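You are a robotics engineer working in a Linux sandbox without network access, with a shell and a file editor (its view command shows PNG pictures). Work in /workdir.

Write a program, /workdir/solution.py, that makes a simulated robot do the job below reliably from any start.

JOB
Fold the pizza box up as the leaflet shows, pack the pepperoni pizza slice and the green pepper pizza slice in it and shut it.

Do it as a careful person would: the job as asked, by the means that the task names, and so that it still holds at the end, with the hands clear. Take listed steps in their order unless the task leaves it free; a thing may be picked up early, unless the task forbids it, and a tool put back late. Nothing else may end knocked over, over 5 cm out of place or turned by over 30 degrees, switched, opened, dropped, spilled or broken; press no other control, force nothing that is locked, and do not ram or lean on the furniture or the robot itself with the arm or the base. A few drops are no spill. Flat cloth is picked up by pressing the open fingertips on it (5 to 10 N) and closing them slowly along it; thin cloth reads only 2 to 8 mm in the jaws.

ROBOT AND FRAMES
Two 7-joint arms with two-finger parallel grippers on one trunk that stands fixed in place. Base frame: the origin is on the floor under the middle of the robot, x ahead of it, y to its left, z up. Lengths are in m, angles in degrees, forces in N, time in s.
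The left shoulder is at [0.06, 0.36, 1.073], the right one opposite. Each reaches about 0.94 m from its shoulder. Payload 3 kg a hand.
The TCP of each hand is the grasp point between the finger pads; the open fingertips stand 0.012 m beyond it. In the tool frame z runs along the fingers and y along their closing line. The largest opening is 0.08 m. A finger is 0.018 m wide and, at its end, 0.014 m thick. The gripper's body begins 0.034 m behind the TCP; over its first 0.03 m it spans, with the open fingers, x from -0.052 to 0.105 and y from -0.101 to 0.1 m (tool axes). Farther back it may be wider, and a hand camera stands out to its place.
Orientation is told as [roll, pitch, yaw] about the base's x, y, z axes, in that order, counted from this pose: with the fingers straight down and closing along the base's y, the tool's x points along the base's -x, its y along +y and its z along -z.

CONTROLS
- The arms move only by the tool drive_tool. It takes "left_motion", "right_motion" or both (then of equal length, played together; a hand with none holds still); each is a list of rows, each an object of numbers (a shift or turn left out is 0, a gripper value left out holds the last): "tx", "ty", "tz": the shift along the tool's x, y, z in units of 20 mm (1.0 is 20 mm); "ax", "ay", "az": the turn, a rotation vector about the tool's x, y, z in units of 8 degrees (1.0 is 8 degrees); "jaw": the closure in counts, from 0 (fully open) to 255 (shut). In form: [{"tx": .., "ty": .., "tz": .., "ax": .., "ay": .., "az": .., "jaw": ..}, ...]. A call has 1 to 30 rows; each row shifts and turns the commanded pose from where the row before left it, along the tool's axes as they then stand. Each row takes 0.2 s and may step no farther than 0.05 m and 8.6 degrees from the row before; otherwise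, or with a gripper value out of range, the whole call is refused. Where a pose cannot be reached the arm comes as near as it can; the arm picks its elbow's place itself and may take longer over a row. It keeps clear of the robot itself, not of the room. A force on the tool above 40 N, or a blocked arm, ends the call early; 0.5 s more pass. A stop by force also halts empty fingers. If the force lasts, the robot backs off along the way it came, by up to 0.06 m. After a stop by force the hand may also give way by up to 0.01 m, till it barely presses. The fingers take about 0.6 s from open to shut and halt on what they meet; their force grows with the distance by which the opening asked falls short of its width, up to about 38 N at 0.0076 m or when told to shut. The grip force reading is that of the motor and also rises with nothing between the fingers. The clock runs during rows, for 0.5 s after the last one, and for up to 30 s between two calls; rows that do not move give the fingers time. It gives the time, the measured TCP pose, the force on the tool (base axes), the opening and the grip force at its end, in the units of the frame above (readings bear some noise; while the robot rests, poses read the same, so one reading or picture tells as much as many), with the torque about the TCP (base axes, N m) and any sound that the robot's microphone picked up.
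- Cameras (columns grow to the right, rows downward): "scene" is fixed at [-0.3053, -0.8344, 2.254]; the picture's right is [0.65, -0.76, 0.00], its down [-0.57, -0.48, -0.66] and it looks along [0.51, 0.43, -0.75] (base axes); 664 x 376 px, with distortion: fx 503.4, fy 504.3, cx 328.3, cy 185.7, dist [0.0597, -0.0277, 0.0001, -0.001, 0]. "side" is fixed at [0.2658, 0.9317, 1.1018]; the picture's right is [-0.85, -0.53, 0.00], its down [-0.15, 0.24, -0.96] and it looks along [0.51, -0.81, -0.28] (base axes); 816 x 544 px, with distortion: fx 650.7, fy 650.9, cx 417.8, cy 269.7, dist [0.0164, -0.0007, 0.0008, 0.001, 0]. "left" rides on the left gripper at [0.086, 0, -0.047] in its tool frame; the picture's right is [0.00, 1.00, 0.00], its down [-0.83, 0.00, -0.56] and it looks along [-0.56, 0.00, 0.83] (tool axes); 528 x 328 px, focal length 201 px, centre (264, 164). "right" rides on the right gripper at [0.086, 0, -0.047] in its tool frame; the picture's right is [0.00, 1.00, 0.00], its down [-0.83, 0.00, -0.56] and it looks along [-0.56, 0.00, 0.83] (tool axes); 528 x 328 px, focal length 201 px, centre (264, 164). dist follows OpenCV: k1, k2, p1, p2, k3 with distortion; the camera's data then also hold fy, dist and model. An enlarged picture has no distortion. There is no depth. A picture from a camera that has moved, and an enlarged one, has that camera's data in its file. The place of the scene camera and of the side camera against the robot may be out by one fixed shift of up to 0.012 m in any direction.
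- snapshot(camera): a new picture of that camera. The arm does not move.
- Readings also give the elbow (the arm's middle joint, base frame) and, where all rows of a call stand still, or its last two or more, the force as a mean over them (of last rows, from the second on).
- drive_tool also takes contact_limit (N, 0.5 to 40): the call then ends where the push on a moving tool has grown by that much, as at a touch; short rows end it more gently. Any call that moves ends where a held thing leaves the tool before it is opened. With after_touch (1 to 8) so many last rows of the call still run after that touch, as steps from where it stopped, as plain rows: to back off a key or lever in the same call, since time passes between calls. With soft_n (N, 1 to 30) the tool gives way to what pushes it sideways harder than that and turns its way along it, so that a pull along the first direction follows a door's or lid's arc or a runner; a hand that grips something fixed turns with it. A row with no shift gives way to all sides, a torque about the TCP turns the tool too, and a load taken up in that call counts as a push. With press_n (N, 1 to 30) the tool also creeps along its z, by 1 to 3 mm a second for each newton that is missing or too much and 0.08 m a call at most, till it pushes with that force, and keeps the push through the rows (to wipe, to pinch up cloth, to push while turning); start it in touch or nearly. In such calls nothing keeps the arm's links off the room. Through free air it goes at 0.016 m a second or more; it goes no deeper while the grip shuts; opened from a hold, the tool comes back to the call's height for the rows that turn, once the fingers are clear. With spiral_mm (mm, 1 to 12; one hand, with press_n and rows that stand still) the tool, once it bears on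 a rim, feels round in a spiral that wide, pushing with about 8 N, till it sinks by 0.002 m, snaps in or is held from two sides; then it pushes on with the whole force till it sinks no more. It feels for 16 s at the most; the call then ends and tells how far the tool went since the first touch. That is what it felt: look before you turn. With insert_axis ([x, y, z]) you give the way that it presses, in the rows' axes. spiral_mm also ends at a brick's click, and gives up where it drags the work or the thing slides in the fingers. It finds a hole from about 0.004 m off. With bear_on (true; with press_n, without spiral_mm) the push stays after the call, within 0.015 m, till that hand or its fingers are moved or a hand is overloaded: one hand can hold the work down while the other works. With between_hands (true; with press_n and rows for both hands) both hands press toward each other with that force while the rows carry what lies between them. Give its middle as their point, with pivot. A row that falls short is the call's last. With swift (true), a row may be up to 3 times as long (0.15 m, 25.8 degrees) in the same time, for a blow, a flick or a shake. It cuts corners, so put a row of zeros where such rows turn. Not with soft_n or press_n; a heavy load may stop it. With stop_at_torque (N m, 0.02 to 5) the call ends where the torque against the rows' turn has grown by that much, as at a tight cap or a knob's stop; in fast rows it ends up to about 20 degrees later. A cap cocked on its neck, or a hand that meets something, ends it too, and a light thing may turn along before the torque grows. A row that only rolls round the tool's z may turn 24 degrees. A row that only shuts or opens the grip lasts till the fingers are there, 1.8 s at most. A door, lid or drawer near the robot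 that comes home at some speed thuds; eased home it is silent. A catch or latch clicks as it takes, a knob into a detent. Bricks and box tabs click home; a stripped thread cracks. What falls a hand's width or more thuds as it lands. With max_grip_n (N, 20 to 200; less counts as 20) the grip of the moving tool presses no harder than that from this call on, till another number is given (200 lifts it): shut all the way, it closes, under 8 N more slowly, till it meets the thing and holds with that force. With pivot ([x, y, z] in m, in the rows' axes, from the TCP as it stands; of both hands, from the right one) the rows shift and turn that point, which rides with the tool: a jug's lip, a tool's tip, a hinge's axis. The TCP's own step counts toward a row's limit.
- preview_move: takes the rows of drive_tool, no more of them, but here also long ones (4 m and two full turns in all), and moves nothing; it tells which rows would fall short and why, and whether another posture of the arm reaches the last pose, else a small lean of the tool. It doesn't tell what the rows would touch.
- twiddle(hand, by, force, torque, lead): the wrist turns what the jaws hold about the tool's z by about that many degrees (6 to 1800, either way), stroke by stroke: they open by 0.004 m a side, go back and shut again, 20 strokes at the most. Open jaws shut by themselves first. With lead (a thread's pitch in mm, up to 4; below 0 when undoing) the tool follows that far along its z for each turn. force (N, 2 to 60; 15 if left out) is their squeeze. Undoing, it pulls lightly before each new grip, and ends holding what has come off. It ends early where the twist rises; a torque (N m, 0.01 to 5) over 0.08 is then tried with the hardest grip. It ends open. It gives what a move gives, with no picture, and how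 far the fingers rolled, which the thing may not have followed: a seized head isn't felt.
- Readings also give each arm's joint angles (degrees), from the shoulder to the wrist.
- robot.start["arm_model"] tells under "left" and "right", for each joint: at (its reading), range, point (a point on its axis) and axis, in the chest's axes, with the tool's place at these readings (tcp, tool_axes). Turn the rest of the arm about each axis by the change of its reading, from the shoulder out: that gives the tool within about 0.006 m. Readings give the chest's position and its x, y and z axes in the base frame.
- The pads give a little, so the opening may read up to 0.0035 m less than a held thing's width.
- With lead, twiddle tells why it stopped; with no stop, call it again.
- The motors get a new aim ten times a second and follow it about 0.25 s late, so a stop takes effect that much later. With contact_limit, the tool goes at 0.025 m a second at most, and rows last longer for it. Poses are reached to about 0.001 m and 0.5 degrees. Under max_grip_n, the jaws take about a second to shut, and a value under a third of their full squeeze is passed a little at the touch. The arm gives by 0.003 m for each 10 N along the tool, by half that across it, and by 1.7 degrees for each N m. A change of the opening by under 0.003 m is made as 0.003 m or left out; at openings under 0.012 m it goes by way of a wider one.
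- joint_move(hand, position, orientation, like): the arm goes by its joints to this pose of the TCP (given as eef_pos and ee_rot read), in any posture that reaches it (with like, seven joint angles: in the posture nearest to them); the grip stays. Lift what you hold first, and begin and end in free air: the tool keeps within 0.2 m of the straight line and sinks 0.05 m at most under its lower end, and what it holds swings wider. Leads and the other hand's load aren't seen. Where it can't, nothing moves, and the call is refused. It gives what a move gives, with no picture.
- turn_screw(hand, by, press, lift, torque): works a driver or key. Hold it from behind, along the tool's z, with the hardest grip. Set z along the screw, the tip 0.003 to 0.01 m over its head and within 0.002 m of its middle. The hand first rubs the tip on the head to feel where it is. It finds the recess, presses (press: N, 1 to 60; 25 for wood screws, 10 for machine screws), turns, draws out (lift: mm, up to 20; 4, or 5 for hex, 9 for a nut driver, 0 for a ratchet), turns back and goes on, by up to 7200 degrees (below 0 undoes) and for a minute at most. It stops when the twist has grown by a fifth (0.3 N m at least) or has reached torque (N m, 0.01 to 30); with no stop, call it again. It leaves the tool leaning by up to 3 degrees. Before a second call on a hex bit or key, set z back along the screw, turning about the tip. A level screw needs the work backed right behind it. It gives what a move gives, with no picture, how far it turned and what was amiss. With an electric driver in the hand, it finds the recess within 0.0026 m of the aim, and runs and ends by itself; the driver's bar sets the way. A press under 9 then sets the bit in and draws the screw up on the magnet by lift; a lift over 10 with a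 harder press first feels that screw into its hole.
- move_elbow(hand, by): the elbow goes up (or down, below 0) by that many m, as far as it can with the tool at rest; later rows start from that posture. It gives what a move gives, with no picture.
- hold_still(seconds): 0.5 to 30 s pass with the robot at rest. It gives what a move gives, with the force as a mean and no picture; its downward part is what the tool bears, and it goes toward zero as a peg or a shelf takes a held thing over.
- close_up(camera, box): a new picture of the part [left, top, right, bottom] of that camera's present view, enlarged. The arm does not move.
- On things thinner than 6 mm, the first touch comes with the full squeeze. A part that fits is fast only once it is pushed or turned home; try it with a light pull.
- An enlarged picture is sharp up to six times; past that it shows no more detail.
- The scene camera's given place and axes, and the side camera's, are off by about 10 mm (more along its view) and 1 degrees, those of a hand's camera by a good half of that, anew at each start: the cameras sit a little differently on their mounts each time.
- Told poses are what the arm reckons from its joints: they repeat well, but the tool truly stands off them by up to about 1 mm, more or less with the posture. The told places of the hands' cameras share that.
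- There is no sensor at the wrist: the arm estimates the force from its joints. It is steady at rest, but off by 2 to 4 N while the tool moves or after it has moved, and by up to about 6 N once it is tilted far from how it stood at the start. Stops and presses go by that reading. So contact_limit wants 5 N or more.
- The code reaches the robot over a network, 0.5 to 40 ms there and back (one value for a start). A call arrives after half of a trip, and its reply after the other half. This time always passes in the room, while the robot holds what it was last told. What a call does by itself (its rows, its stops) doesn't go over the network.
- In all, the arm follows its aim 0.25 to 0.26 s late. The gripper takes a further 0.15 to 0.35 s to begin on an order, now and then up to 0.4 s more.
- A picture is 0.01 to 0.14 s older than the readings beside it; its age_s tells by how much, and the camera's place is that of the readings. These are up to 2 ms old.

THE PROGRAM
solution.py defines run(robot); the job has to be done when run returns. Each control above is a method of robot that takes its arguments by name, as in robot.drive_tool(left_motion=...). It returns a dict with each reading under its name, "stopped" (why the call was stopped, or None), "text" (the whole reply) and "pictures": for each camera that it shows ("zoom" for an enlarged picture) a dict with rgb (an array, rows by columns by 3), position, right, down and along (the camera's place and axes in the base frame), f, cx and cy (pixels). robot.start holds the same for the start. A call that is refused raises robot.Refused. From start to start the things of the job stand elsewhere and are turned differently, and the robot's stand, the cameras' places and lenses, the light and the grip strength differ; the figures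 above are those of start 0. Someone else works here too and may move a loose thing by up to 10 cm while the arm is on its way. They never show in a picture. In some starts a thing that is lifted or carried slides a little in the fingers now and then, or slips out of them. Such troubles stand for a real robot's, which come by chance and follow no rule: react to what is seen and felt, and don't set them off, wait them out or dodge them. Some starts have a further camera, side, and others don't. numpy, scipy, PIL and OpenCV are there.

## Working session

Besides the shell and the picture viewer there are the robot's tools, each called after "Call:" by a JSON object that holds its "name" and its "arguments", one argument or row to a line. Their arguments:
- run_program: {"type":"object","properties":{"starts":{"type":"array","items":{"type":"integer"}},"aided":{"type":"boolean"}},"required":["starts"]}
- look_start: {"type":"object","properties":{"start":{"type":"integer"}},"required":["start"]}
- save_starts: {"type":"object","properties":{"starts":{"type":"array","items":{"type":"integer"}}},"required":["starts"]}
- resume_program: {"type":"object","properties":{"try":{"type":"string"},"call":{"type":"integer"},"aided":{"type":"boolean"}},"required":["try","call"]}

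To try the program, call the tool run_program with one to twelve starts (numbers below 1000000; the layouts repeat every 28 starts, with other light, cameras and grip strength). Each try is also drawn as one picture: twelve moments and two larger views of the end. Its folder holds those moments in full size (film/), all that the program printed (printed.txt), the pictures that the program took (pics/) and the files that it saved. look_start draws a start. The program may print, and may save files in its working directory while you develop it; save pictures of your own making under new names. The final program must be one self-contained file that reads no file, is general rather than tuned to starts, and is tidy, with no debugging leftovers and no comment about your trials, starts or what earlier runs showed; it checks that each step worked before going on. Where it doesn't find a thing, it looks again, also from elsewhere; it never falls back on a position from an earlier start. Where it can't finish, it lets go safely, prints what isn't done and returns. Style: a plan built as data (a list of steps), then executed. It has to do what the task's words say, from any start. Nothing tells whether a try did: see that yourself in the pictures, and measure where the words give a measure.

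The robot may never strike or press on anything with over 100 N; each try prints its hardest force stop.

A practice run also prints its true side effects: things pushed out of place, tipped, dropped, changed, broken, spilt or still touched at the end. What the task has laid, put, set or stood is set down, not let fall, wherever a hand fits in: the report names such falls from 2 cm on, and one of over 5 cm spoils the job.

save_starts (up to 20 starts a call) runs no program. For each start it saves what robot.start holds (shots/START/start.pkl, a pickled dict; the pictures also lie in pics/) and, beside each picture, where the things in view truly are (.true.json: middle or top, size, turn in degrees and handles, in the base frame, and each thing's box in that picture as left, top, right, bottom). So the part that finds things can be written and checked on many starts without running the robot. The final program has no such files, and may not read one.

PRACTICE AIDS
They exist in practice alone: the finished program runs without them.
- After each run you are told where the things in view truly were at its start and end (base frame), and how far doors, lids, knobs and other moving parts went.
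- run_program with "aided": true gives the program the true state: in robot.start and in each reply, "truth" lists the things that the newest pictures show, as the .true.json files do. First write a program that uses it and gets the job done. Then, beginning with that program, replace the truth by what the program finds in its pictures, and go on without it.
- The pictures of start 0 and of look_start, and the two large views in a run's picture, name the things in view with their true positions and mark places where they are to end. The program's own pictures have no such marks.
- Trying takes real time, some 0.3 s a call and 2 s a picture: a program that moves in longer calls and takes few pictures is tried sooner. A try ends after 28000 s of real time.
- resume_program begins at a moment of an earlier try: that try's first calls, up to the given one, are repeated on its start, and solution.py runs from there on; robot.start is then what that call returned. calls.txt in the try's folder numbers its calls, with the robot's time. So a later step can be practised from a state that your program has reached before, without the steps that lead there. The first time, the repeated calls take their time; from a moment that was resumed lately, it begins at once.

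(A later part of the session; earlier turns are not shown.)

Call:
{"name": "run_program", "arguments": {
  "starts": [1,2,6,8,9,12,14,15,17,18,20,22],
  "aided": true
}}

```text
start 1: the program ran to its end; ended at 1026 s after 497 calls; force stops 1, the hardest at 40 N; side effects: none; picture: runs/095_start1/film.png
truly, at the start (base frame, m): pizza box middle [0.642, 0.087, 0.741], turned -3.0 degrees; pepperoni pizza slice middle [0.618, -0.292, 0.761], turned -115.0 degrees; pizza box inside top [0.642, 0.088, 0.743], turned -3.0 degrees; green pepper pizza slice middle [0.759, -0.367, 0.761], turned -120.0 degrees; pizza box left back ear middle [0.532, 0.212, 0.741], turned to 0.0 degrees (shut 90.0, open 0.0); pizza box back wall middle [0.648, 0.207, 0.741], turned to -0.0 degrees (shut 90.0, open 0.0); pizza box left side middle [0.526, 0.092, 0.741], turned to 0.0 degrees (shut 90.0, open 0.0); pizza box left lid wing middle [0.548, 0.331, 0.741], turned to 0.0 degrees (shut 90.0, open 0.0); pizza box lid middle [0.653, 0.323, 0.741], turned to 0.0 degrees (shut 90.0, open 0.0); pizza box right back ear middle [0.763, 0.201, 0.741], turned to 0.0 degrees (shut 90.0, open 0.0); pizza box right side middle [0.757, 0.081, 0.741], turned to 0.0 degrees (shut 90.0, open 0.0); pizza box left front ear middle [0.521, -0.03, 0.741], turned to -0.0 degrees (shut 90.0, open 0.0); serving board middle [0.688, -0.329, 0.746], turned -118.0 degrees; pizza box front wall middle [0.636, -0.034, 0.741], turned to -0.0 degrees (shut 90.0, open 0.0); pizza box wall top middle [0.635, -0.061, 0.741], turned to -0.0 degrees (shut 90.0, open 0.0); pizza box right lid wing middle [0.759, 0.321, 0.741], turned to 0.0 degrees (shut 90.0, open 0.0)
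truly, at the end (base frame, m): pizza box middle [0.637, 0.089, 0.741], turned 85.0 degrees; pepperoni pizza slice middle [0.594, 0.089, 0.752], turned -5.0 degrees; pizza box inside top [0.636, 0.089, 0.743], turned 85.0 degrees; green pepper pizza slice middle [0.669, 0.085, 0.752], turned -5.0 degrees
truly, parts that move: pizza box left back ear turns from 90 (shut) to 0 (open) degrees: 0 at the start, -14.8 to 142.3 on the way, 89.4 at the end; pizza box back wall turns from 90 (shut) to 0 (open) degrees: -0 at the start, -0.5 to 90.5 on the way, 88 at the end; pizza box left side turns from 90 (shut) to 0 (open) degrees: 0 at the start, 0 to 143 on the way, 89.5 at the end; pizza box left lid wing turns from 90 (shut) to 0 (open) degrees: 0 at the start, 0 to 99 on the way, 87.6 at the end; pizza box lid turns from 90 (shut) to 0 (open) degrees: 0 at the start, -3.1 to 89.4 on the way, 89.4 at the end; pizza box right back ear turns from 90 (shut) to 0 (open) degrees: 0 at the start, -12.7 to 144 on the way, 89.4 at the end; pizza box right side turns from 90 (shut) to 0 (open) degrees: 0 at the start, 0 to 142 on the way, 89.4 at the end; pizza box left front ear turns from 90 (shut) to 0 (open) degrees: -0 at the start, -14.5 to 145.4 on the way, 89.6 at the end

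start 2: the program ran to its end; ended at 1081 s after 526 calls; force stops 0; side effects: none; picture: runs/095_start2/film.png
truly, at the start (base frame, m): pizza box middle [0.731, 0.213, 0.741], turned -8.0 degrees; pepperoni pizza slice middle [0.679, -0.252, 0.761], turned -72.0 degrees; pizza box inside top [0.732, 0.215, 0.743], turned -8.0 degrees; green pepper pizza slice middle [0.833, -0.21, 0.761], turned -77.0 degrees; pizza box left side middle [0.617, 0.229, 0.741], turned to 0.0 degrees (shut 90.0, open 0.0); pizza box left back ear middle [0.633, 0.348, 0.741], turned to 0.0 degrees (shut 90.0, open 0.0); pizza box left front ear middle [0.601, 0.107, 0.741], turned to -0.0 degrees (shut 90.0, open 0.0); pizza box left lid wing middle [0.659, 0.465, 0.741], turned to 0.0 degrees (shut 90.0, open 0.0); pizza box back wall middle [0.748, 0.333, 0.741], turned to -0.0 degrees (shut 90.0, open 0.0); serving board middle [0.756, -0.231, 0.746], turned -75.0 degrees; pizza box lid middle [0.763, 0.447, 0.741], turned to 0.0 degrees (shut 90.0, open 0.0); pizza box front wall middle [0.715, 0.094, 0.741], turned to -0.0 degrees (shut 90.0, open 0.0); pizza box wall top middle [0.712, 0.066, 0.741], turned to -0.0 degrees (shut 90.0, open 0.0); pizza box inner wall middle [0.708, 0.04, 0.741], turned to 0.0 degrees (shut 90.0, open 0.0); pizza box right side middle [0.846, 0.198, 0.741], turned to 0.0 degrees (shut 90.0, open 0.0); pizza box right back ear middle [0.862, 0.317, 0.741], turned to 0.0 degrees (shut 90.0, open 0.0)
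truly, at the end (base frame, m): pizza box middle [0.653, 0.057, 0.741], turned 86.0 degrees; pepperoni pizza slice middle [0.607, 0.058, 0.752], turned -5.0 degrees; pizza box inside top [0.651, 0.057, 0.743], turned 86.0 degrees; green pepper pizza slice middle [0.684, 0.051, 0.752], turned -5.0 degrees
truly, parts that move: pizza box left side turns from 90 (shut) to 0 (open) degrees: 0 at the start, 0 to 142.2 on the way, 89.5 at the end; pizza box left back ear turns from 90 (shut) to 0 (open) degrees: 0 at the start, -17.1 to 141.9 on the way, 89.4 at the end; pizza box left front ear turns from 90 (shut) to 0 (open) degrees: -0 at the start, -17.1 to 148.2 on the way, 89.6 at the end; pizza box left lid wing turns from 90 (shut) to 0 (open) degrees: 0 at the start, -0.3 to 99.4 on the way, 87.7 at the end; pizza box back wall turns from 90 (shut) to 0 (open) degrees: -0 at the start, -0.4 to 90.6 on the way, 87.4 at the end; pizza box lid turns from 90 (shut) to 0 (open) degrees: 0 at the start, -1.9 to 90.1 on the way, 90.1 at the end; pizza box front wall turns from 90 (shut) to 0 (open) degrees: -0 at the start, -0.1 to 90.8 on the way, 89.5 at the end; pizza box wall top turns from 90 (shut) to 0 (open) degrees: -0 at the start, -0 to 94.6 on the way, 80.1 at the end

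start 6: the program ran to its end; ended at 1065 s after 522 calls; force stops 0; side effects: none; picture: runs/095_start6/film.png
truly, at the start (base frame, m): pizza box middle [0.691, 0.119, 0.741], turned 36.0 degrees; pepperoni pizza slice middle [0.704, -0.26, 0.761], turned -46.0 degrees; pizza box inside top [0.69, 0.121, 0.743], turned 36.0 degrees; green pepper pizza slice middle [0.825, -0.156, 0.761], turned -51.0 degrees; pizza box left lid wing middle [0.464, 0.25, 0.741], turned to 0.0 degrees (shut 90.0, open 0.0); pizza box left back ear middle [0.526, 0.148, 0.741], turned to 0.0 degrees (shut 90.0, open 0.0); pizza box lid middle [0.551, 0.31, 0.741], turned to -0.0 degrees (shut 90.0, open 0.0); pizza box back wall middle [0.619, 0.217, 0.741], turned to -0.0 degrees (shut 90.0, open 0.0); pizza box lid flap middle [0.486, 0.4, 0.741], turned to 0.0 degrees (shut 90.0, open 0.0); pizza box left side middle [0.597, 0.051, 0.741], turned to 0.0 degrees (shut 90.0, open 0.0); pizza box right lid wing middle [0.635, 0.375, 0.741], turned to 0.0 degrees (shut 90.0, open 0.0); pizza box right back ear middle [0.713, 0.285, 0.741], turned to 0.0 degrees (shut 90.0, open 0.0); pizza box right side middle [0.784, 0.188, 0.741], turned to 0.0 degrees (shut 90.0, open 0.0); pizza box left front ear middle [0.669, -0.048, 0.741], turned to -0.0 degrees (shut 90.0, open 0.0); serving board middle [0.764, -0.208, 0.746], turned -49.0 degrees; pizza box front wall middle [0.762, 0.022, 0.741], turned to -0.0 degrees (shut 90.0, open 0.0)
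truly, at the end (base frame, m): pizza box middle [0.627, 0.088, 0.741], turned 86.0 degrees; pepperoni pizza slice middle [0.58, 0.087, 0.752], turned -3.0 degrees; pizza box inside top [0.625, 0.088, 0.743], turned 86.0 degrees; green pepper pizza slice middle [0.659, 0.084, 0.752], turned -4.0 degrees
truly, parts that move: pizza box left lid wing turns from 90 (shut) to 0 (open) degrees: 0 at the start, -0.1 to 99.1 on the way, 87.6 at the end; pizza box left back ear turns from 90 (shut) to 0 (open) degrees: 0 at the start, -11 to 142.2 on the way, 89.4 at the end; pizza box lid turns from 90 (shut) to 0 (open) degrees: -0 at the start, -1.7 to 89.9 on the way, 89.9 at the end; pizza box back wall turns from 90 (shut) to 0 (open) degrees: -0 at the start, -0.2 to 90.5 on the way, 87.9 at the end; pizza box lid flap turns from 90 (shut) to 0 (open) degrees: 0 at the start, 0 to 112.8 on the way, 89.4 at the end; pizza box left side turns from 90 (shut) to 0 (open) degrees: 0 at the start, 0 to 139.8 on the way, 89.4 at the end; pizza box right lid wing turns from 90 (shut) to 0 (open) degrees: 0 at the start, -0.2 to 99.1 on the way, 87.6 at the end; pizza box right back ear turns from 90 (shut) to 0 (open) degrees: 0 at the start, -12.1 to 141.5 on the way, 89.4 at the end

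start 8: the program ran to its end; ended at 1072 s after 526 calls; force stops 0; side effects: none; picture: runs/095_start8/film.png
truly, at the start (base frame, m): pizza box middle [0.691, 0.179, 0.741], turned -9.0 degrees; pepperoni pizza slice middle [0.84, -0.3, 0.761], turned 88.0 degrees; pizza box inside top [0.691, 0.18, 0.743], turned -9.0 degrees; green pepper pizza slice middle [0.681, -0.286, 0.761], turned 83.0 degrees; pizza box left side middle [0.577, 0.197, 0.741], turned to 0.0 degrees (shut 90.0, open 0.0); serving board middle [0.76, -0.293, 0.746], turned 85.0 degrees; pizza box left back ear middle [0.597, 0.316, 0.741], turned to 0.0 degrees (shut 90.0, open 0.0); pizza box left front ear middle [0.557, 0.077, 0.741], turned to -0.0 degrees (shut 90.0, open 0.0); pizza box back wall middle [0.711, 0.298, 0.741], turned to -0.0 degrees (shut 90.0, open 0.0); pizza box front wall middle [0.671, 0.059, 0.741], turned to -0.0 degrees (shut 90.0, open 0.0); pizza box wall top middle [0.667, 0.032, 0.741], turned to -0.0 degrees (shut 90.0, open 0.0); pizza box left lid wing middle [0.626, 0.432, 0.741], turned to 0.0 degrees (shut 90.0, open 0.0); pizza box inner wall middle [0.662, 0.006, 0.741], turned to 0.0 degrees (shut 90.0, open 0.0); pizza box right side middle [0.805, 0.16, 0.741], turned to 0.0 degrees (shut 90.0, open 0.0); pizza box lid middle [0.73, 0.412, 0.741], turned to 0.0 degrees (shut 90.0, open 0.0); pizza box right back ear middle [0.825, 0.278, 0.741], turned to 0.0 degrees (shut 90.0, open 0.0)
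truly, at the end (base frame, m): pizza box middle [0.664, 0.049, 0.741], turned 83.0 degrees; pepperoni pizza slice middle [0.695, 0.042, 0.752], turned 172.0 degrees; pizza box inside top [0.662, 0.05, 0.743], turned 83.0 degrees; green pepper pizza slice middle [0.62, 0.055, 0.752], turned 173.0 degrees
truly, parts that move: pizza box left side turns from 90 (shut) to 0 (open) degrees: 0 at the start, 0 to 139.5 on the way, 89.5 at the end; pizza box left back ear turns from 90 (shut) to 0 (open) degrees: 0 at the start, -10.3 to 142.6 on the way, 89.4 at the end; pizza box left front ear turns from 90 (shut) to 0 (open) degrees: -0 at the start, -10.3 to 147.9 on the way, 89.6 at the end; pizza box back wall turns from 90 (shut) to 0 (open) degrees: -0 at the start, -0.4 to 90.5 on the way, 87.1 at the end; pizza box front wall turns from 90 (shut) to 0 (open) degrees: -0 at the start, -0 to 90.7 on the way, 89.5 at the end; pizza box wall top turns from 90 (shut) to 0 (open) degrees: -0 at the start, -0 to 81 on the way, 78.8 at the end; pizza box left lid wing turns from 90 (shut) to 0 (open) degrees: 0 at the start, 0 to 99.3 on the way, 87.7 at the end; pizza box inner wall turns from 90 (shut) to 0 (open) degrees: 0 at the start, 0 to 120.6 on the way, 100.2 at the end

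start 9: the program ran to its end; ended at 1117 s after 546 calls; force stops 0; side effects: none; picture: runs/095_start9/film.png
truly, at the start (base frame, m): pizza box middle [0.651, 0.179, 0.741], turned -22.0 degrees; pepperoni pizza slice middle [0.733, -0.26, 0.761], turned 46.0 degrees; pizza box inside top [0.652, 0.181, 0.743], turned -22.0 degrees; green pepper pizza slice middle [0.624, -0.143, 0.761], turned 41.0 degrees; pizza box left back ear middle [0.589, 0.334, 0.741], turned to 0.0 degrees (shut 90.0, open 0.0); serving board middle [0.678, -0.201, 0.746], turned 43.0 degrees; pizza box left side middle [0.544, 0.223, 0.741], turned to 0.0 degrees (shut 90.0, open 0.0); pizza box left lid wing middle [0.643, 0.441, 0.741], turned to 0.0 degrees (shut 90.0, open 0.0); pizza box back wall middle [0.697, 0.291, 0.741], turned to -0.0 degrees (shut 90.0, open 0.0); pizza box inner wall middle [0.585, 0.017, 0.741], turned to 0.0 degrees (shut 90.0, open 0.0); pizza box left front ear middle [0.498, 0.11, 0.741], turned to -0.0 degrees (shut 90.0, open 0.0); pizza box lid middle [0.74, 0.398, 0.741], turned to 0.0 degrees (shut 90.0, open 0.0); pizza box wall top middle [0.595, 0.042, 0.741], turned to -0.0 degrees (shut 90.0, open 0.0); pizza box right front ear middle [0.712, 0.023, 0.741], turned to -0.0 degrees (shut 90.0, open 0.0); pizza box front wall middle [0.606, 0.068, 0.741], turned to -0.0 degrees (shut 90.0, open 0.0); pizza box right back ear middle [0.803, 0.247, 0.741], turned to 0.0 degrees (shut 90.0, open 0.0)
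truly, at the end (base frame, m): pizza box middle [0.593, 0.079, 0.741], turned 82.0 degrees; pepperoni pizza slice middle [0.626, 0.071, 0.752], turned 171.0 degrees; pizza box inside top [0.591, 0.079, 0.743], turned 82.0 degrees; green pepper pizza slice middle [0.547, 0.082, 0.752], turned 171.0 degrees
truly, parts that move: pizza box left back ear turns from 90 (shut) to 0 (open) degrees: 0 at the start, -9.2 to 143.5 on the way, 90 at the end; pizza box left side turns from 90 (shut) to 0 (open) degrees: 0 at the start, 0 to 139 on the way, 90 at the end; pizza box left lid wing turns from 90 (shut) to 0 (open) degrees: 0 at the start, -0.3 to 99.3 on the way, 87.8 at the end; pizza box back wall turns from 90 (shut) to 0 (open) degrees: -0 at the start, -0.4 to 90.6 on the way, 90.5 at the end; pizza box inner wall turns from 90 (shut) to 0 (open) degrees: 0 at the start, 0 to 116.6 on the way, 99.7 at the end; pizza box left front ear turns from 90 (shut) to 0 (open) degrees: -0 at the start, -9.2 to 147.6 on the way, 89.6 at the end; pizza box lid turns from 90 (shut) to 0 (open) degrees: 0 at the start, -1.5 to 61.4 on the way, 61.4 at the end; pizza box wall top turns from 90 (shut) to 0 (open) degrees: -0 at the start, -0 to 90.4 on the way, 79.3 at the end

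start 12: the program ran to its end; ended at 1457 s after 714 calls; force stops 1, the hardest at 40 N; side effects: none; picture: runs/095_start12/film.png
truly, at the start (base frame, m): pizza box middle [0.723, 0.166, 0.741], turned -1.0 degrees; pepperoni pizza slice middle [0.71, -0.19, 0.761], turned 144.0 degrees; pizza box inside top [0.723, 0.168, 0.743], turned -1.0 degrees; green pepper pizza slice middle [0.609, -0.314, 0.761], turned 139.0 degrees; serving board middle [0.659, -0.252, 0.746], turned 141.0 degrees; pizza box left side middle [0.607, 0.168, 0.741], turned to 0.0 degrees (shut 90.0, open 0.0); pizza box left front ear middle [0.605, 0.046, 0.741], turned to -0.0 degrees (shut 90.0, open 0.0); pizza box left back ear middle [0.609, 0.288, 0.741], turned to 0.0 degrees (shut 90.0, open 0.0); pizza box front wall middle [0.721, 0.045, 0.741], turned to -0.0 degrees (shut 90.0, open 0.0); pizza box back wall middle [0.725, 0.287, 0.741], turned to -0.0 degrees (shut 90.0, open 0.0); pizza box wall top middle [0.72, 0.018, 0.741], turned to -0.0 degrees (shut 90.0, open 0.0); pizza box left lid wing middle [0.621, 0.407, 0.741], turned to 0.0 degrees (shut 90.0, open 0.0); pizza box inner wall middle [0.72, -0.009, 0.741], turned to 0.0 degrees (shut 90.0, open 0.0); pizza box lid middle [0.727, 0.402, 0.741], turned to 0.0 degrees (shut 90.0, open 0.0); pizza box right side middle [0.838, 0.164, 0.741], turned to 0.0 degrees (shut 90.0, open 0.0)
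truly, at the end (base frame, m): pizza box middle [0.653, 0.085, 0.741], turned 86.0 degrees; pepperoni pizza slice middle [0.685, 0.079, 0.752], turned 176.0 degrees; pizza box inside top [0.652, 0.085, 0.743], turned 86.0 degrees; green pepper pizza slice middle [0.61, 0.087, 0.752], turned 175.0 degrees
truly, parts that move: pizza box left side turns from 90 (shut) to 0 (open) degrees: 0 at the start, 0 to 136.4 on the way, 89 at the end; pizza box left front ear turns from 90 (shut) to 0 (open) degrees: -0 at the start, -3.3 to 148.9 on the way, 89.6 at the end; pizza box left back ear turns from 90 (shut) to 0 (open) degrees: 0 at the start, -3.3 to 145 on the way, 89.5 at the end; pizza box front wall turns from 90 (shut) to 0 (open) degrees: -0 at the start, -0.1 to 90.8 on the way, 89.5 at the end; pizza box back wall turns from 90 (shut) to 0 (open) degrees: -0 at the start, -0.3 to 90.5 on the way, 88.7 at the end; pizza box wall top turns from 90 (shut) to 0 (open) degrees: -0 at the start, -0 to 94.4 on the way, 79.8 at the end; pizza box left lid wing turns from 90 (shut) to 0 (open) degrees: 0 at the start, -0.3 to 99 on the way, 87.5 at the end; pizza box inner wall turns from 90 (shut) to 0 (open) degrees: 0 at the start, 0 to 110.7 on the way, 99.2 at the end

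start 14: the program ran to its end; ended at 1064 s after 509 calls; force stops 0; side effects: none; picture: runs/095_start14/film.png
truly, at the start (base frame, m): pizza box middle [0.616, 0.098, 0.741], turned 17.0 degrees; pepperoni pizza slice middle [0.901, -0.168, 0.761], turned 141.0 degrees; pizza box inside top [0.615, 0.1, 0.743], turned 17.0 degrees; green pepper pizza slice middle [0.793, -0.287, 0.761], turned 136.0 degrees; pizza box back wall middle [0.58, 0.213, 0.741], turned to -0.0 degrees (shut 90.0, open 0.0); pizza box left front ear middle [0.543, -0.053, 0.741], turned to -0.0 degrees (shut 90.0, open 0.0); pizza box left back ear middle [0.47, 0.178, 0.741], turned to 0.0 degrees (shut 90.0, open 0.0); pizza box left side middle [0.506, 0.063, 0.741], turned to 0.0 degrees (shut 90.0, open 0.0); pizza box inner wall middle [0.669, -0.069, 0.741], turned to 0.0 degrees (shut 90.0, open 0.0); pizza box right back ear middle [0.69, 0.248, 0.741], turned to 0.0 degrees (shut 90.0, open 0.0); pizza box right side middle [0.726, 0.133, 0.741], turned to 0.0 degrees (shut 90.0, open 0.0); pizza box wall top middle [0.661, -0.043, 0.741], turned to -0.0 degrees (shut 90.0, open 0.0); pizza box lid middle [0.545, 0.324, 0.741], turned to 0.0 degrees (shut 90.0, open 0.0); pizza box front wall middle [0.652, -0.017, 0.741], turned to -0.0 degrees (shut 90.0, open 0.0); pizza box left lid wing middle [0.443, 0.295, 0.741], turned to 0.0 degrees (shut 90.0, open 0.0); pizza box right lid wing middle [0.645, 0.358, 0.741], turned to 0.0 degrees (shut 90.0, open 0.0)
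truly, at the end (base frame, m): pizza box middle [0.63, 0.087, 0.741], turned 86.0 degrees; pepperoni pizza slice middle [0.662, 0.082, 0.752], turned 176.0 degrees; pizza box inside top [0.629, 0.087, 0.743], turned 86.0 degrees; green pepper pizza slice middle [0.584, 0.085, 0.752], turned 176.0 degrees
truly, parts that move: pizza box back wall turns from 90 (shut) to 0 (open) degrees: -0 at the start, -0.4 to 90.5 on the way, 87.2 at the end; pizza box left front ear turns from 90 (shut) to 0 (open) degrees: -0 at the start, -7.3 to 147 on the way, 89.6 at the end; pizza box left back ear turns from 90 (shut) to 0 (open) degrees: 0 at the start, -7.3 to 144.9 on the way, 89.4 at the end; pizza box left side turns from 90 (shut) to 0 (open) degrees: 0 at the start, 0 to 138 on the way, 89.3 at the end; pizza box inner wall turns from 90 (shut) to 0 (open) degrees: 0 at the start, 0 to 115.5 on the way, 101 at the end; pizza box right back ear turns from 90 (shut) to 0 (open) degrees: 0 at the start, -18.5 to 139.9 on the way, 89.4 at the end; pizza box right side turns from 90 (shut) to 0 (open) degrees: 0 at the start, 0 to 144.2 on the way, 89.4 at the end; pizza box wall top turns from 90 (shut) to 0 (open) degrees: -0 at the start, -0 to 87.6 on the way, 78 at the end

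start 15: the program ran to its end; ended at 1149 s after 556 calls; force stops 0; side effects: none; picture: runs/095_start15/film.png
truly, at the start (base frame, m): pizza box middle [0.615, 0.07, 0.741], turned -13.0 degrees; pepperoni pizza slice middle [0.801, -0.428, 0.761], turned 32.0 degrees; pizza box inside top [0.616, 0.071, 0.743], turned -13.0 degrees; green pepper pizza slice middle [0.723, -0.288, 0.761], turned 27.0 degrees; pizza box left side middle [0.503, 0.095, 0.741], turned to 0.0 degrees (shut 90.0, open 0.0); pizza box left front ear middle [0.476, -0.024, 0.741], turned to -0.0 degrees (shut 90.0, open 0.0); pizza box front wall middle [0.589, -0.048, 0.741], turned to -0.0 degrees (shut 90.0, open 0.0); pizza box wall top middle [0.582, -0.075, 0.741], turned to -0.0 degrees (shut 90.0, open 0.0); pizza box left back ear middle [0.53, 0.213, 0.741], turned to 0.0 degrees (shut 90.0, open 0.0); pizza box inner wall middle [0.576, -0.101, 0.741], turned to 0.0 degrees (shut 90.0, open 0.0); pizza box back wall middle [0.642, 0.187, 0.741], turned to -0.0 degrees (shut 90.0, open 0.0); pizza box right side middle [0.728, 0.044, 0.741], turned to 0.0 degrees (shut 90.0, open 0.0); pizza box right front ear middle [0.701, -0.075, 0.741], turned to -0.0 degrees (shut 90.0, open 0.0); pizza box left lid wing middle [0.566, 0.327, 0.741], turned to 0.0 degrees (shut 90.0, open 0.0); pizza box right back ear middle [0.755, 0.161, 0.741], turned to 0.0 degrees (shut 90.0, open 0.0); pizza box lid middle [0.668, 0.3, 0.741], turned to 0.0 degrees (shut 90.0, open 0.0)
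truly, at the end (base frame, m): pizza box middle [0.638, 0.087, 0.741], turned 85.0 degrees; pepperoni pizza slice middle [0.67, 0.081, 0.752], turned -5.0 degrees; pizza box inside top [0.636, 0.087, 0.743], turned 85.0 degrees; green pepper pizza slice middle [0.593, 0.088, 0.752], turned -5.0 degrees
truly, parts that move: pizza box left side turns from 90 (shut) to 0 (open) degrees: 0 at the start, 0 to 138.8 on the way, 89.5 at the end; pizza box left front ear turns from 90 (shut) to 0 (open) degrees: -0 at the start, -8.9 to 147.6 on the way, 89.6 at the end; pizza box front wall turns from 90 (shut) to 0 (open) degrees: -0 at the start, -0.1 to 90.7 on the way, 89.5 at the end; pizza box wall top turns from 90 (shut) to 0 (open) degrees: -0 at the start, -0 to 89.1 on the way, 78 at the end; pizza box left back ear turns from 90 (shut) to 0 (open) degrees: 0 at the start, -8.9 to 144.1 on the way, 89.4 at the end; pizza box inner wall turns from 90 (shut) to 0 (open) degrees: 0 at the start, 0 to 114.9 on the way, 100.9 at the end; pizza box back wall turns from 90 (shut) to 0 (open) degrees: -0 at the start, -0.7 to 90.5 on the way, 87.9 at the end; pizza box right side turns from 90 (shut) to 0 (open) degrees: 0 at the start, 0 to 138.5 on the way, 89.2 at the end

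start 17: the program ran to its end; ended at 1037 s after 502 calls; force stops 0; side effects: none; picture: runs/095_start17/film.png
truly, at the start (base frame, m): pizza box middle [0.635, 0.232, 0.741], turned 22.0 degrees; pepperoni pizza slice middle [0.685, -0.181, 0.761], turned -30.0 degrees; pizza box inside top [0.634, 0.233, 0.743], turned 22.0 degrees; green pepper pizza slice middle [0.773, -0.047, 0.761], turned -35.0 degrees; pizza box left back ear middle [0.483, 0.301, 0.741], turned to 0.0 degrees (shut 90.0, open 0.0); pizza box left side middle [0.527, 0.189, 0.741], turned to 0.0 degrees (shut 90.0, open 0.0); pizza box left lid wing middle [0.448, 0.415, 0.741], turned to 0.0 degrees (shut 90.0, open 0.0); pizza box back wall middle [0.59, 0.344, 0.741], turned to -0.0 degrees (shut 90.0, open 0.0); pizza box lid middle [0.547, 0.451, 0.741], turned to 0.0 degrees (shut 90.0, open 0.0); pizza box left front ear middle [0.573, 0.075, 0.741], turned to -0.0 degrees (shut 90.0, open 0.0); pizza box right back ear middle [0.698, 0.386, 0.741], turned to 0.0 degrees (shut 90.0, open 0.0); pizza box front wall middle [0.68, 0.12, 0.741], turned to -0.0 degrees (shut 90.0, open 0.0); pizza box lid flap middle [0.506, 0.554, 0.741], turned to 0.0 degrees (shut 90.0, open 0.0); pizza box right lid wing middle [0.644, 0.493, 0.741], turned to 0.0 degrees (shut 90.0, open 0.0); pizza box right side middle [0.742, 0.275, 0.741], turned to 0.0 degrees (shut 90.0, open 0.0); pizza box wall top middle [0.69, 0.094, 0.741], turned to -0.0 degrees (shut 90.0, open 0.0)
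truly, at the end (base frame, m): pizza box middle [0.624, 0.098, 0.741], turned 86.0 degrees; pepperoni pizza slice middle [0.578, 0.098, 0.752], turned -4.0 degrees; pizza box inside top [0.622, 0.098, 0.743], turned 86.0 degrees; green pepper pizza slice middle [0.656, 0.095, 0.752], turned -4.0 degrees
truly, parts that move: pizza box left back ear turns from 90 (shut) to 0 (open) degrees: 0 at the start, -7.6 to 145.1 on the way, 89.4 at the end; pizza box left side turns from 90 (shut) to 0 (open) degrees: 0 at the start, 0 to 138.2 on the way, 89 at the end; pizza box left lid wing turns from 90 (shut) to 0 (open) degrees: 0 at the start, 0 to 99.2 on the way, 87.5 at the end; pizza box back wall turns from 90 (shut) to 0 (open) degrees: -0 at the start, -0.3 to 90.5 on the way, 88.2 at the end; pizza box lid turns from 90 (shut) to 0 (open) degrees: 0 at the start, -1.7 to 89.5 on the way, 89.5 at the end; pizza box left front ear turns from 90 (shut) to 0 (open) degrees: -0 at the start, -7.6 to 146.9 on the way, 89.6 at the end; pizza box right back ear turns from 90 (shut) to 0 (open) degrees: 0 at the start, -10.2 to 143.3 on the way, 89.5 at the end; pizza box front wall turns from 90 (shut) to 0 (open) degrees: -0 at the start, -0.1 to 90.6 on the way, 89.5 at the end

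start 18: the program ran to its end; ended at 1083 s after 524 calls; force stops 0; side effects: none; picture: runs/095_start18/film.png
truly, at the start (base frame, m): pizza box middle [0.653, 0.084, 0.741], turned -8.0 degrees; pepperoni pizza slice middle [0.705, -0.428, 0.761], turned 20.0 degrees; pizza box inside top [0.653, 0.085, 0.743], turned -8.0 degrees; green pepper pizza slice middle [0.658, -0.275, 0.761], turned 15.0 degrees; pizza box back wall middle [0.67, 0.203, 0.741], turned to -0.0 degrees (shut 90.0, open 0.0); pizza box left back ear middle [0.556, 0.219, 0.741], turned to 0.0 degrees (shut 90.0, open 0.0); pizza box right back ear middle [0.784, 0.186, 0.741], turned to 0.0 degrees (shut 90.0, open 0.0); pizza box lid middle [0.687, 0.317, 0.741], turned to 0.0 degrees (shut 90.0, open 0.0); pizza box left side middle [0.538, 0.1, 0.741], turned to 0.0 degrees (shut 90.0, open 0.0); pizza box right side middle [0.767, 0.067, 0.741], turned to 0.0 degrees (shut 90.0, open 0.0); pizza box left lid wing middle [0.583, 0.336, 0.741], turned to 0.0 degrees (shut 90.0, open 0.0); pizza box right lid wing middle [0.792, 0.305, 0.741], turned to 0.0 degrees (shut 90.0, open 0.0); pizza box front wall middle [0.635, -0.036, 0.741], turned to -0.0 degrees (shut 90.0, open 0.0); pizza box wall top middle [0.631, -0.063, 0.741], turned to -0.0 degrees (shut 90.0, open 0.0); pizza box left front ear middle [0.521, -0.021, 0.741], turned to -0.0 degrees (shut 90.0, open 0.0); pizza box lid flap middle [0.703, 0.427, 0.741], turned to 0.0 degrees (shut 90.0, open 0.0)
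truly, at the end (base frame, m): pizza box middle [0.657, 0.067, 0.741], turned 83.0 degrees; pepperoni pizza slice middle [0.689, 0.062, 0.752], turned -7.0 degrees; pizza box inside top [0.655, 0.067, 0.743], turned 83.0 degrees; green pepper pizza slice middle [0.613, 0.068, 0.752], turned -7.0 degrees
truly, parts that move: pizza box back wall turns from 90 (shut) to 0 (open) degrees: -0 at the start, -0.2 to 90.5 on the way, 87.8 at the end; pizza box left back ear turns from 90 (shut) to 0 (open) degrees: 0 at the start, -8.8 to 142 on the way, 89.4 at the end; pizza box right back ear turns from 90 (shut) to 0 (open) degrees: 0 at the start, -12.1 to 144.1 on the way, 89.4 at the end; pizza box lid turns from 90 (shut) to 0 (open) degrees: 0 at the start, -2.2 to 89.7 on the way, 89.7 at the end; pizza box left side turns from 90 (shut) to 0 (open) degrees: 0 at the start, 0 to 138.8 on the way, 89.4 at the end; pizza box right side turns from 90 (shut) to 0 (open) degrees: 0 at the start, 0 to 140.3 on the way, 89.2 at the end; pizza box left lid wing turns from 90 (shut) to 0 (open) degrees: 0 at the start, -0.2 to 99.2 on the way, 87.6 at the end; pizza box right lid wing turns from 90 (shut) to 0 (open) degrees: 0 at the start, 0 to 98.7 on the way, 87.6 at the end

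start 20: the program ran to its end; ended at 1041 s after 500 calls; force stops 0; side effects: none; picture: runs/095_start20/film.png
truly, at the start (base frame, m): pizza box middle [0.64, 0.282, 0.741], turned 9.0 degrees; pepperoni pizza slice middle [0.783, -0.066, 0.761], turned -168.0 degrees; pizza box inside top [0.639, 0.283, 0.743], turned 9.0 degrees; green pepper pizza slice middle [0.809, -0.224, 0.761], turned -173.0 degrees; pizza box left side middle [0.525, 0.263, 0.741], turned to 0.0 degrees (shut 90.0, open 0.0); pizza box left back ear middle [0.506, 0.382, 0.741], turned to 0.0 degrees (shut 90.0, open 0.0); pizza box back wall middle [0.62, 0.401, 0.741], turned to -0.0 degrees (shut 90.0, open 0.0); pizza box front wall middle [0.659, 0.163, 0.741], turned to -0.0 degrees (shut 90.0, open 0.0); pizza box left front ear middle [0.545, 0.142, 0.741], turned to -0.0 degrees (shut 90.0, open 0.0); pizza box right side middle [0.754, 0.3, 0.741], turned to 0.0 degrees (shut 90.0, open 0.0); pizza box wall top middle [0.663, 0.136, 0.741], turned to -0.0 degrees (shut 90.0, open 0.0); pizza box right back ear middle [0.734, 0.419, 0.741], turned to 0.0 degrees (shut 90.0, open 0.0); pizza box left lid wing middle [0.497, 0.501, 0.741], turned to 0.0 degrees (shut 90.0, open 0.0); pizza box lid middle [0.602, 0.515, 0.741], turned to 0.0 degrees (shut 90.0, open 0.0); pizza box inner wall middle [0.668, 0.109, 0.741], turned to 0.0 degrees (shut 90.0, open 0.0); pizza box right front ear middle [0.773, 0.18, 0.741], turned to -0.0 degrees (shut 90.0, open 0.0)
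truly, at the end (base frame, m): pizza box middle [0.621, 0.097, 0.741], turned 86.0 degrees; pepperoni pizza slice middle [0.652, 0.091, 0.752], turned 176.0 degrees; pizza box inside top [0.619, 0.097, 0.743], turned 86.0 degrees; green pepper pizza slice middle [0.575, 0.097, 0.752], turned 176.0 degrees
truly, parts that move: pizza box left side turns from 90 (shut) to 0 (open) degrees: 0 at the start, 0 to 139.7 on the way, 89.4 at the end; pizza box left back ear turns from 90 (shut) to 0 (open) degrees: 0 at the start, -10.8 to 144.7 on the way, 89.5 at the end; pizza box back wall turns from 90 (shut) to 0 (open) degrees: -0 at the start, -0.3 to 90.5 on the way, 88.3 at the end; pizza box front wall turns from 90 (shut) to 0 (open) degrees: -0 at the start, -0.1 to 90.5 on the way, 89.5 at the end; pizza box left front ear turns from 90 (shut) to 0 (open) degrees: -0 at the start, -10.8 to 149.5 on the way, 89.6 at the end; pizza box right side turns from 90 (shut) to 0 (open) degrees: 0 at the start, 0 to 143.3 on the way, 89.5 at the end; pizza box wall top turns from 90 (shut) to 0 (open) degrees: -0 at the start, -0 to 98.1 on the way, 80.6 at the end; pizza box right back ear turns from 90 (shut) to 0 (open) degrees: 0 at the start, -16.1 to 141.6 on the way, 89.5 at the end

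start 22: the program ran to its end; ended at 1114 s after 558 calls; force stops 0; side effects: none; picture: runs/095_start22/film.png
truly, at the start (base frame, m): pizza box middle [0.682, 0.236, 0.741], turned 4.0 degrees; pepperoni pizza slice middle [0.621, -0.101, 0.761], turned -136.0 degrees; pizza box inside top [0.681, 0.237, 0.743], turned 4.0 degrees; green pepper pizza slice middle [0.727, -0.221, 0.761], turned -141.0 degrees; pizza box left back ear middle [0.559, 0.348, 0.741], turned to 0.0 degrees (shut 90.0, open 0.0); pizza box left side middle [0.566, 0.228, 0.741], turned to 0.0 degrees (shut 90.0, open 0.0); serving board middle [0.674, -0.161, 0.746], turned -139.0 degrees; pizza box back wall middle [0.674, 0.356, 0.741], turned to -0.0 degrees (shut 90.0, open 0.0); pizza box left lid wing middle [0.561, 0.468, 0.741], turned to 0.0 degrees (shut 90.0, open 0.0); pizza box left front ear middle [0.574, 0.106, 0.741], turned to -0.0 degrees (shut 90.0, open 0.0); pizza box lid middle [0.667, 0.472, 0.741], turned to 0.0 degrees (shut 90.0, open 0.0); pizza box front wall middle [0.689, 0.115, 0.741], turned to -0.0 degrees (shut 90.0, open 0.0); pizza box right back ear middle [0.789, 0.363, 0.741], turned to 0.0 degrees (shut 90.0, open 0.0); pizza box right side middle [0.797, 0.243, 0.741], turned to 0.0 degrees (shut 90.0, open 0.0); pizza box wall top middle [0.691, 0.088, 0.741], turned to -0.0 degrees (shut 90.0, open 0.0); pizza box inner wall middle [0.693, 0.061, 0.741], turned to 0.0 degrees (shut 90.0, open 0.0)
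truly, at the end (base frame, m): pizza box middle [0.581, 0.11, 0.741], turned 84.0 degrees; pepperoni pizza slice middle [0.535, 0.112, 0.752], turned -7.0 degrees; pizza box inside top [0.579, 0.11, 0.743], turned 84.0 degrees; green pepper pizza slice middle [0.614, 0.102, 0.752], turned 173.0 degrees
truly, parts that move: pizza box left back ear turns from 90 (shut) to 0 (open) degrees: 0 at the start, -8.5 to 144.9 on the way, 89.5 at the end; pizza box left side turns from 90 (shut) to 0 (open) degrees: 0 at the start, 0 to 138.6 on the way, 89.5 at the end; pizza box back wall turns from 90 (shut) to 0 (open) degrees: -0 at the start, -0.2 to 90.5 on the way, 89 at the end; pizza box left lid wing turns from 90 (shut) to 0 (open) degrees: 0 at the start, -0.2 to 99.3 on the way, 87.7 at the end; pizza box left front ear turns from 90 (shut) to 0 (open) degrees: -0 at the start, -8.5 to 145.9 on the way, 89.6 at the end; pizza box lid turns from 90 (shut) to 0 (open) degrees: 0 at the start, -1.5 to 88.7 on the way, 88.7 at the end; pizza box front wall turns from 90 (shut) to 0 (open) degrees: -0 at the start, -0.1 to 90.7 on the way, 89.5 at the end; pizza box right back ear turns from 90 (shut) to 0 (open) degrees: 0 at the start, -12.3 to 142.2 on the way, 89.5 at the end
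```

```bash
cd /workdir && dev/sum.sh 12
```

```text
== 095_start1 OK 848 s; worst look 2.7
   [88 other side] STOP 109 drive_tool stopped in row 6 (left hand): the force on the tool passed i [(array([1., 1., 7.]), 70.2)]
   [88 other side] Could not fold up the other side: stopped in row 6 (left hand): the force on the tool passed its limit at 40 N (the readings are from after the stop);
== 095_start12 ? 1079 s; worst look 2.5
   [19 one side] STOP 84 drive_tool stopped in row 1 (left hand): the force on the tool passed i [(array([-2., -1.,  3.]), 19.0)]
   [19 one side] Could not fold up one side: stopped in row 1 (left hand): the force on the tool passed its limit at 40 N (the readings are from after the stop); the c
   [91 one side] LOOK 93 l [776. 168.  -1.] moved 38.7 err [-0.1  1.1 -0. ] [214   0] Lside=74 | Lside=72
   [681 flap inside] Not done: shut the lid with its flap inside.
== 095_start14 OK 869 s; worst look 2.2
== 095_start15 OK 929 s; worst look 1.9
== 095_start17 OK 854 s; worst look 2.5
   [88 other side] LOOK 157 l [624. 227.  22.] moved 25.1 err [-0.3 -0.2  0.1] [119   0] Lbear=-2 Lside=83 Rbear=-2 Rside=83 | Lside=81 Rside=83
== 095_start18 OK 919 s; worst look 2.2
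   [88 other side] LOOK 157 l [648.  83.  -8.] moved 25.5 err [-0.5  0.7  0. ] [76  1] Lside=84 Rbear=-2 Rfear=-2 Rside=83 | Lside=82 Rside=83
   [279 the lid] Could not raise the back wall and the lid: stopped in row 26 (left hand): the held thing left the tool; the commanded pose is now the measured one.
   [293 the lid] LOOK 295 l [644. 276.  -2.] moved 89.0 err [ 1.1 -1.  -0.2] [132   0] bwall=16 lid=-4 | bwall=14
== 095_start2 OK 896 s; worst look 2.2
== 095_start20 OK 847 s; worst look 1.6
   [89 other side] LOOK 158 l [630. 282.   9.] moved 25.3 err [-0.6  0.3  0. ] [94  0] Lside=84 Rbear=-4 Rfear=-4 Rside=86 | Lside=82 Rbear=-4 Rfear=-3 Rside=85
== 095_start22 OK 917 s; worst look 3.4
   [89 other side] LOOK 174 l [512. 251.  -3.] moved 25.3 err [-0.6  0.7  0. ] [73  1] Lbear=-3 Lside=83 Rbear=-2 Rfear=-2 Rside=84 | Lside=82 Rside=83
== 095_start6 OK 904 s; worst look 2.2
   [108 other side] LOOK 193 l [565. 130.  -0.] moved 25.3 err [-0.9 -1.   0.1] [71  1] Lside=84 Rbear=-2 Rfear=-2 Rside=83 | Lside=83 Rside=83
== 095_start8 OK 900 s; worst look 2.9
== 095_start9 ? 932 s; worst look 2.3
   [19 one side] LOOK 88 l [692. 172. -17.] moved 33.1 err [-1.6  0.3 -0.2] [122   0] Lbear=-4 Lside=85 | Lside=82
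   [88 other side] LOOK 173 l [511. 212.  -4.] moved 27.0 err [-1.  -0.1  0.2] [74  0] Lbear=-4 Lside=83 Rbear=-2 Rfear=-2 Rside=83 | Lside=82 Rside=82
   [503 flap inside] LOST 505 left [150  26] bwall=90 Lwing=88 lid=61 flap=66 Rwing=88
   [503 flap inside] Could not shut the lid with its flap inside: the box is not where it was.
   [513 flap inside] LOST 515 left [132  24] bwall=90 Lwing=88 lid=61 flap=66 Rwing=88
   [513 flap inside] Could not shut the lid with its flap inside: the box is not where it was.
   [523 flap inside] LOST 525 left [138  26] bwall=90 Lwing=88 lid=61 flap=66 Rwing=88
   [523 flap inside] Could not shut the lid with its flap inside: the box is not where it was.
   [533 flap inside] LOST 535 left [148  26] bwall=90 Lwing=88 lid=61 flap=66 Rwing=88
   [533 flap inside] Could not shut the lid with its flap inside: the box is not where it was.
   [541 flap inside] Not done: shut the lid with its flap inside.
```

```bash
cd /workdir && sed -n '/STATE .* swing the lid/,$p' runs/095_start12/log.txt | cut -c1-200; echo; sed -n '/STATE .* swing the lid/,$p' runs/095_start9/log.txt | cut -c1-200 | head -14; for d in runs/095*; do tail -5 $d/log.txt | grep MERIT | tail -1; done | tr '\n' ' '
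```

```text
STATE 471 swing the lid over with its wings inside
LOOK 475 l [631.  88.  85.] moved 2.3 err [-0.8 -0.9  0.3] [134   0] bwall=36 flap=66 Lwing=58 Rwing=58 | bwall=35 lid=-2 flap=66 Rwing=58
MERIT [ 199. -105. -130. -132.  175.]
LOOK 492 l [633.  87.  86.] moved 2.9 err [ 0.5 -0.4 -0. ] [199   0] bwall=91 flap=66 Lwing=88 lid=61 Rwing=88 | bwall=90 Lwing=87 lid=61 flap=66 Rwing=88
STATE 492 shut the lid with its flap inside
LOOK 494 l [634.  87.  86.] moved 0.5 err [ 0.2 -0.8 -0. ] [181   0] bwall=91 flap=66 Lwing=88 lid=61 Rwing=88 | bwall=90 Lwing=87 lid=61 flap=66 Rwing=88
MERIT [154.   3. 199.]
LOOK 517 l [636.  87.  86.] moved 2.5 err [ 0.4 -1.2  0. ] [211   0] bwall=89 flap=55 Lwing=86 lid=88 Rwing=88 | bwall=89 Lwing=88 lid=88 flap=91 Rwing=88
MERIT [87. 98.]
LOOK 519 l [636.  87.  85.] moved 0.9 err [ 0.7 -0.5 -0.1] [114   0] bwall=78 flap=44 Lwing=91 lid=99 Rwing=87 | bwall=89 Lwing=88 lid=88 flap=91 Rwing=88
STATE 519 shut the lid with its flap inside
LOOK 521 l [636.  87.  85.] moved 0.6 err [ 0.6 -1.2 -0.1] [175   0] bwall=89 flap=44 Lwing=91 lid=92 Rwing=87 | bwall=89 Lwing=88 lid=88 flap=91 Rwing=88
MERIT [176.  19. 204.]
LOOK 544 l [639.  87.  86.] moved 3.2 err [ 0.4 -1.2  0.2] [217   0] bwall=89 flap=53 Lwing=85 lid=89 Rwing=88 | bwall=89 Lwing=88 lid=89 flap=91 Rwing=88
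MERIT [87. 93.]
LOOK 546 l [638.  87.  86.] moved 0.8 err [ 0.3 -0.4  0.1] [110   0] bwall=78 flap=44 Lwing=88 lid=99 Rwing=88 | bwall=89 Lwing=88 lid=89 flap=91 Rwing=88
STATE 546 shut the lid with its flap inside
LOOK 548 l [639.  87.  86.] moved 0.4 err [ 0.4 -0.8  0.1] [182   0] bwall=89 flap=44 Lwing=88 lid=92 Rwing=88 | bwall=89 Lwing=88 lid=89 flap=91 Rwing=88
MERIT [160.  -3. 203.]
LOOK 571 l [641.  87.  86.] moved 3.0 err [ 0.8 -0.6  0.2] [216   0] bwall=90 flap=53 Lwing=84 lid=89 Rwing=88 | bwall=89 Lwing=88 lid=89 flap=91 Rwing=88
MERIT [88. 93.]
LOOK 573 l [642.  86.  86.] moved 1.2 err [-0.2 -0.8  0.1] [110   0] bwall=78 flap=44 Lwing=88 lid=99 Rwing=88 | bwall=89 Lwing=88 lid=89 flap=91 Rwing=88
STATE 573 shut the lid with its flap inside
LOOK 575 l [642.  86.  86.] moved 0.8 err [ 0.4 -1.3  0.1] [181   0] bwall=89 flap=44 Lwing=88 lid=92 Rwing=88 | bwall=89 Lwing=88 lid=89 flap=91 Rwing=88
MERIT [188.   9. 183.]
LOOK 598 l [644.  87.  86.] moved 1.7 err [ 1.  -0.1  0.3] [188   0] bwall=90 flap=90 Lwing=88 lid=89 Rwing=88 | bwall=89 Lwing=88 lid=89 flap=91 Rwing=88
MERIT [88. 95.]
LOOK 600 l [644.  86.  86.] moved 0.8 err [ 0.2 -0.2  0.3] [112   0] bwall=78 flap=44 Lwing=88 lid=99 Rwing=89 | bwall=89 Lwing=88 lid=89 flap=91 Rwing=88
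STATE 600 shut the lid with its flap inside
LOOK 602 l [644.  86.  86.] moved 0.2 err [ 0.2 -0.4  0.3] [183   0] bwall=89 flap=44 Lwing=88 lid=92 Rwing=89 | bwall=89 Lwing=88 lid=89 flap=91 Rwing=88
MERIT [185.   7. 194.]
LOOK 625 l [647.  86.  86.] moved 3.0 err [ 0.4 -1.   0.1] [207   0] bwall=89 flap=53 Lwing=86 lid=89 Rwing=88 | bwall=89 Lwing=88 lid=89 flap=90 Rwing=88
MERIT [88. 92.]
LOOK 627 l [646.  86.  85.] moved 0.9 err [ 0.5 -0.4  0.1] [109   0] bwall=78 flap=44 Lwing=88 lid=100 Rwing=88 | bwall=89 Lwing=88 lid=89 flap=90 Rwing=88
STATE 627 shut the lid with its flap inside
LOOK 629 l [647.  86.  86.] moved 0.9 err [ 0.4 -1.1  0. ] [179   0] bwall=88 flap=44 Lwing=88 lid=92 Rwing=88 | bwall=89 Lwing=88 lid=89 flap=90 Rwing=88
MERIT [190.   4. 198.]
LOOK 652 l [649.  86.  86.] moved 2.2 err [ 0.9 -0.4  0.1] [211   0] bwall=89 flap=53 Lwing=85 lid=89 Rwing=88 | bwall=89 Lwing=88 lid=89 flap=90 Rwing=88
MERIT [89. 96.]
LOOK 654 l [650.  85.  85.] moved 1.4 err [ 0.  -1.1  0. ] [113   0] bwall=78 flap=44 Lwing=88 lid=99 Rwing=88 | bwall=89 Lwing=88 lid=89 flap=90 Rwing=88
STATE 654 shut the lid with its flap inside
LOOK 656 l [649.  86.  86.] moved 1.0 err [ 0.3 -0.3  0.1] [182   0] bwall=89 flap=44 Lwing=88 lid=92 Rwing=88 | bwall=89 Lwing=88 lid=89 flap=90 Rwing=88
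MERIT [178.   9. 196.]
LOOK 679 l [652.  86.  86.] moved 3.1 err [ 0.8 -1.2  0.1] [209   0] bwall=89 flap=53 Lwing=85 lid=89 Rwing=88 | bwall=89 Lwing=88 lid=89 flap=90 Rwing=88
MERIT [89. 95.]
LOOK 681 l [651.  86.  86.] moved 0.5 err [ 0.5 -1.   0.1] [112   0] bwall=78 flap=44 Lwing=88 lid=99 Rwing=88 | bwall=89 Lwing=88 lid=89 flap=90 Rwing=88
STATE 681 shut the lid with its flap inside
LOOK 683 l [652.  86.  86.] moved 0.4 err [ 0.2 -1.3  0.1] [172   0] bwall=88 flap=44 Lwing=88 lid=92 Rwing=88 | bwall=89 Lwing=88 lid=89 flap=90 Rwing=88
MERIT [187.   6. 191.]
LOOK 706 l [654.  86.  86.] moved 2.9 err [ 0.4 -1.2  0.1] [204   0] bwall=89 flap=52 Lwing=86 lid=90 Rwing=88 | bwall=89 Lwing=88 lid=89 flap=90 Rwing=88
MERIT [89. 95.]
LOOK 708 l [654.  85.  86.] moved 0.5 err [ 0.2 -1.   0. ] [112   0] bwall=78 flap=44 Lwing=89 lid=99 Rwing=88 | bwall=89 Lwing=88 lid=89 flap=90 Rwing=88
Not done: shut the lid with its flap inside.
TIMES 1079 100 {'joint_move': 190, 'njoint_move': 124, 'snapshot': 47, 'nsnapshot': 82, 'drive_tool': 511, 'ndrive_tool': 486, 'hold_still': 86, 'nhold_still': 22}

STATE 482 swing the lid over with its wings inside
LOOK 486 l [591.  79.  81.] moved 3.2 err [-1.4  0.7 -0. ] [126   0] bwall=30 flap=66 Lwing=58 Rwing=58 | bwall=31 flap=66 Rwing=57
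MERIT [ 167.  -89. -110.  -85.  101.]
LOOK 503 l [591.  78.  82.] moved 2.9 err [-0.8  2.3  0.1] [171   2] bwall=91 flap=66 Lwing=88 lid=61 Rwing=88 | bwall=90 Lwing=88 lid=61 flap=66 Rwing=88
STATE 503 shut the lid with its flap inside
LOST 505 left [150  26] bwall=90 Lwing=88 lid=61 flap=66 Rwing=88
Could not shut the lid with its flap inside: the box is not where it was.
STATE 511 shut the lid with its flap inside
MERIT [ 175.  -90. -109.  -96.  102.  101.  160.    1.]
LOOK 513 l [591.  78.  82.] moved 0.4 err [-1.   2.   0.1] [175   0] bwall=91 flap=66 Lwing=88 lid=61 Rwing=88 | bwall=90 Lwing=88 lid=61 flap=66 Rwing=88
STATE 513 shut the lid with its flap inside
LOST 515 left [132  24] bwall=90 Lwing=88 lid=61 flap=66 Rwing=88
Could not shut the lid with its flap inside: the box is not where it was.
STATE 521 shut the lid with its flap inside
MERIT [133.  70.] MERIT [89. 95.] MERIT [88. 21.] MERIT [91. 17.] MERIT [138.  67.] MERIT [84. 11.] MERIT [84. 10.] MERIT [86. 18.] MERIT [87. 10.] MERIT [88. 18.] MERIT [86. 16.] MERIT [ 180.  -76. -112.  -89.  107.  107.  152.  -11.] 
```

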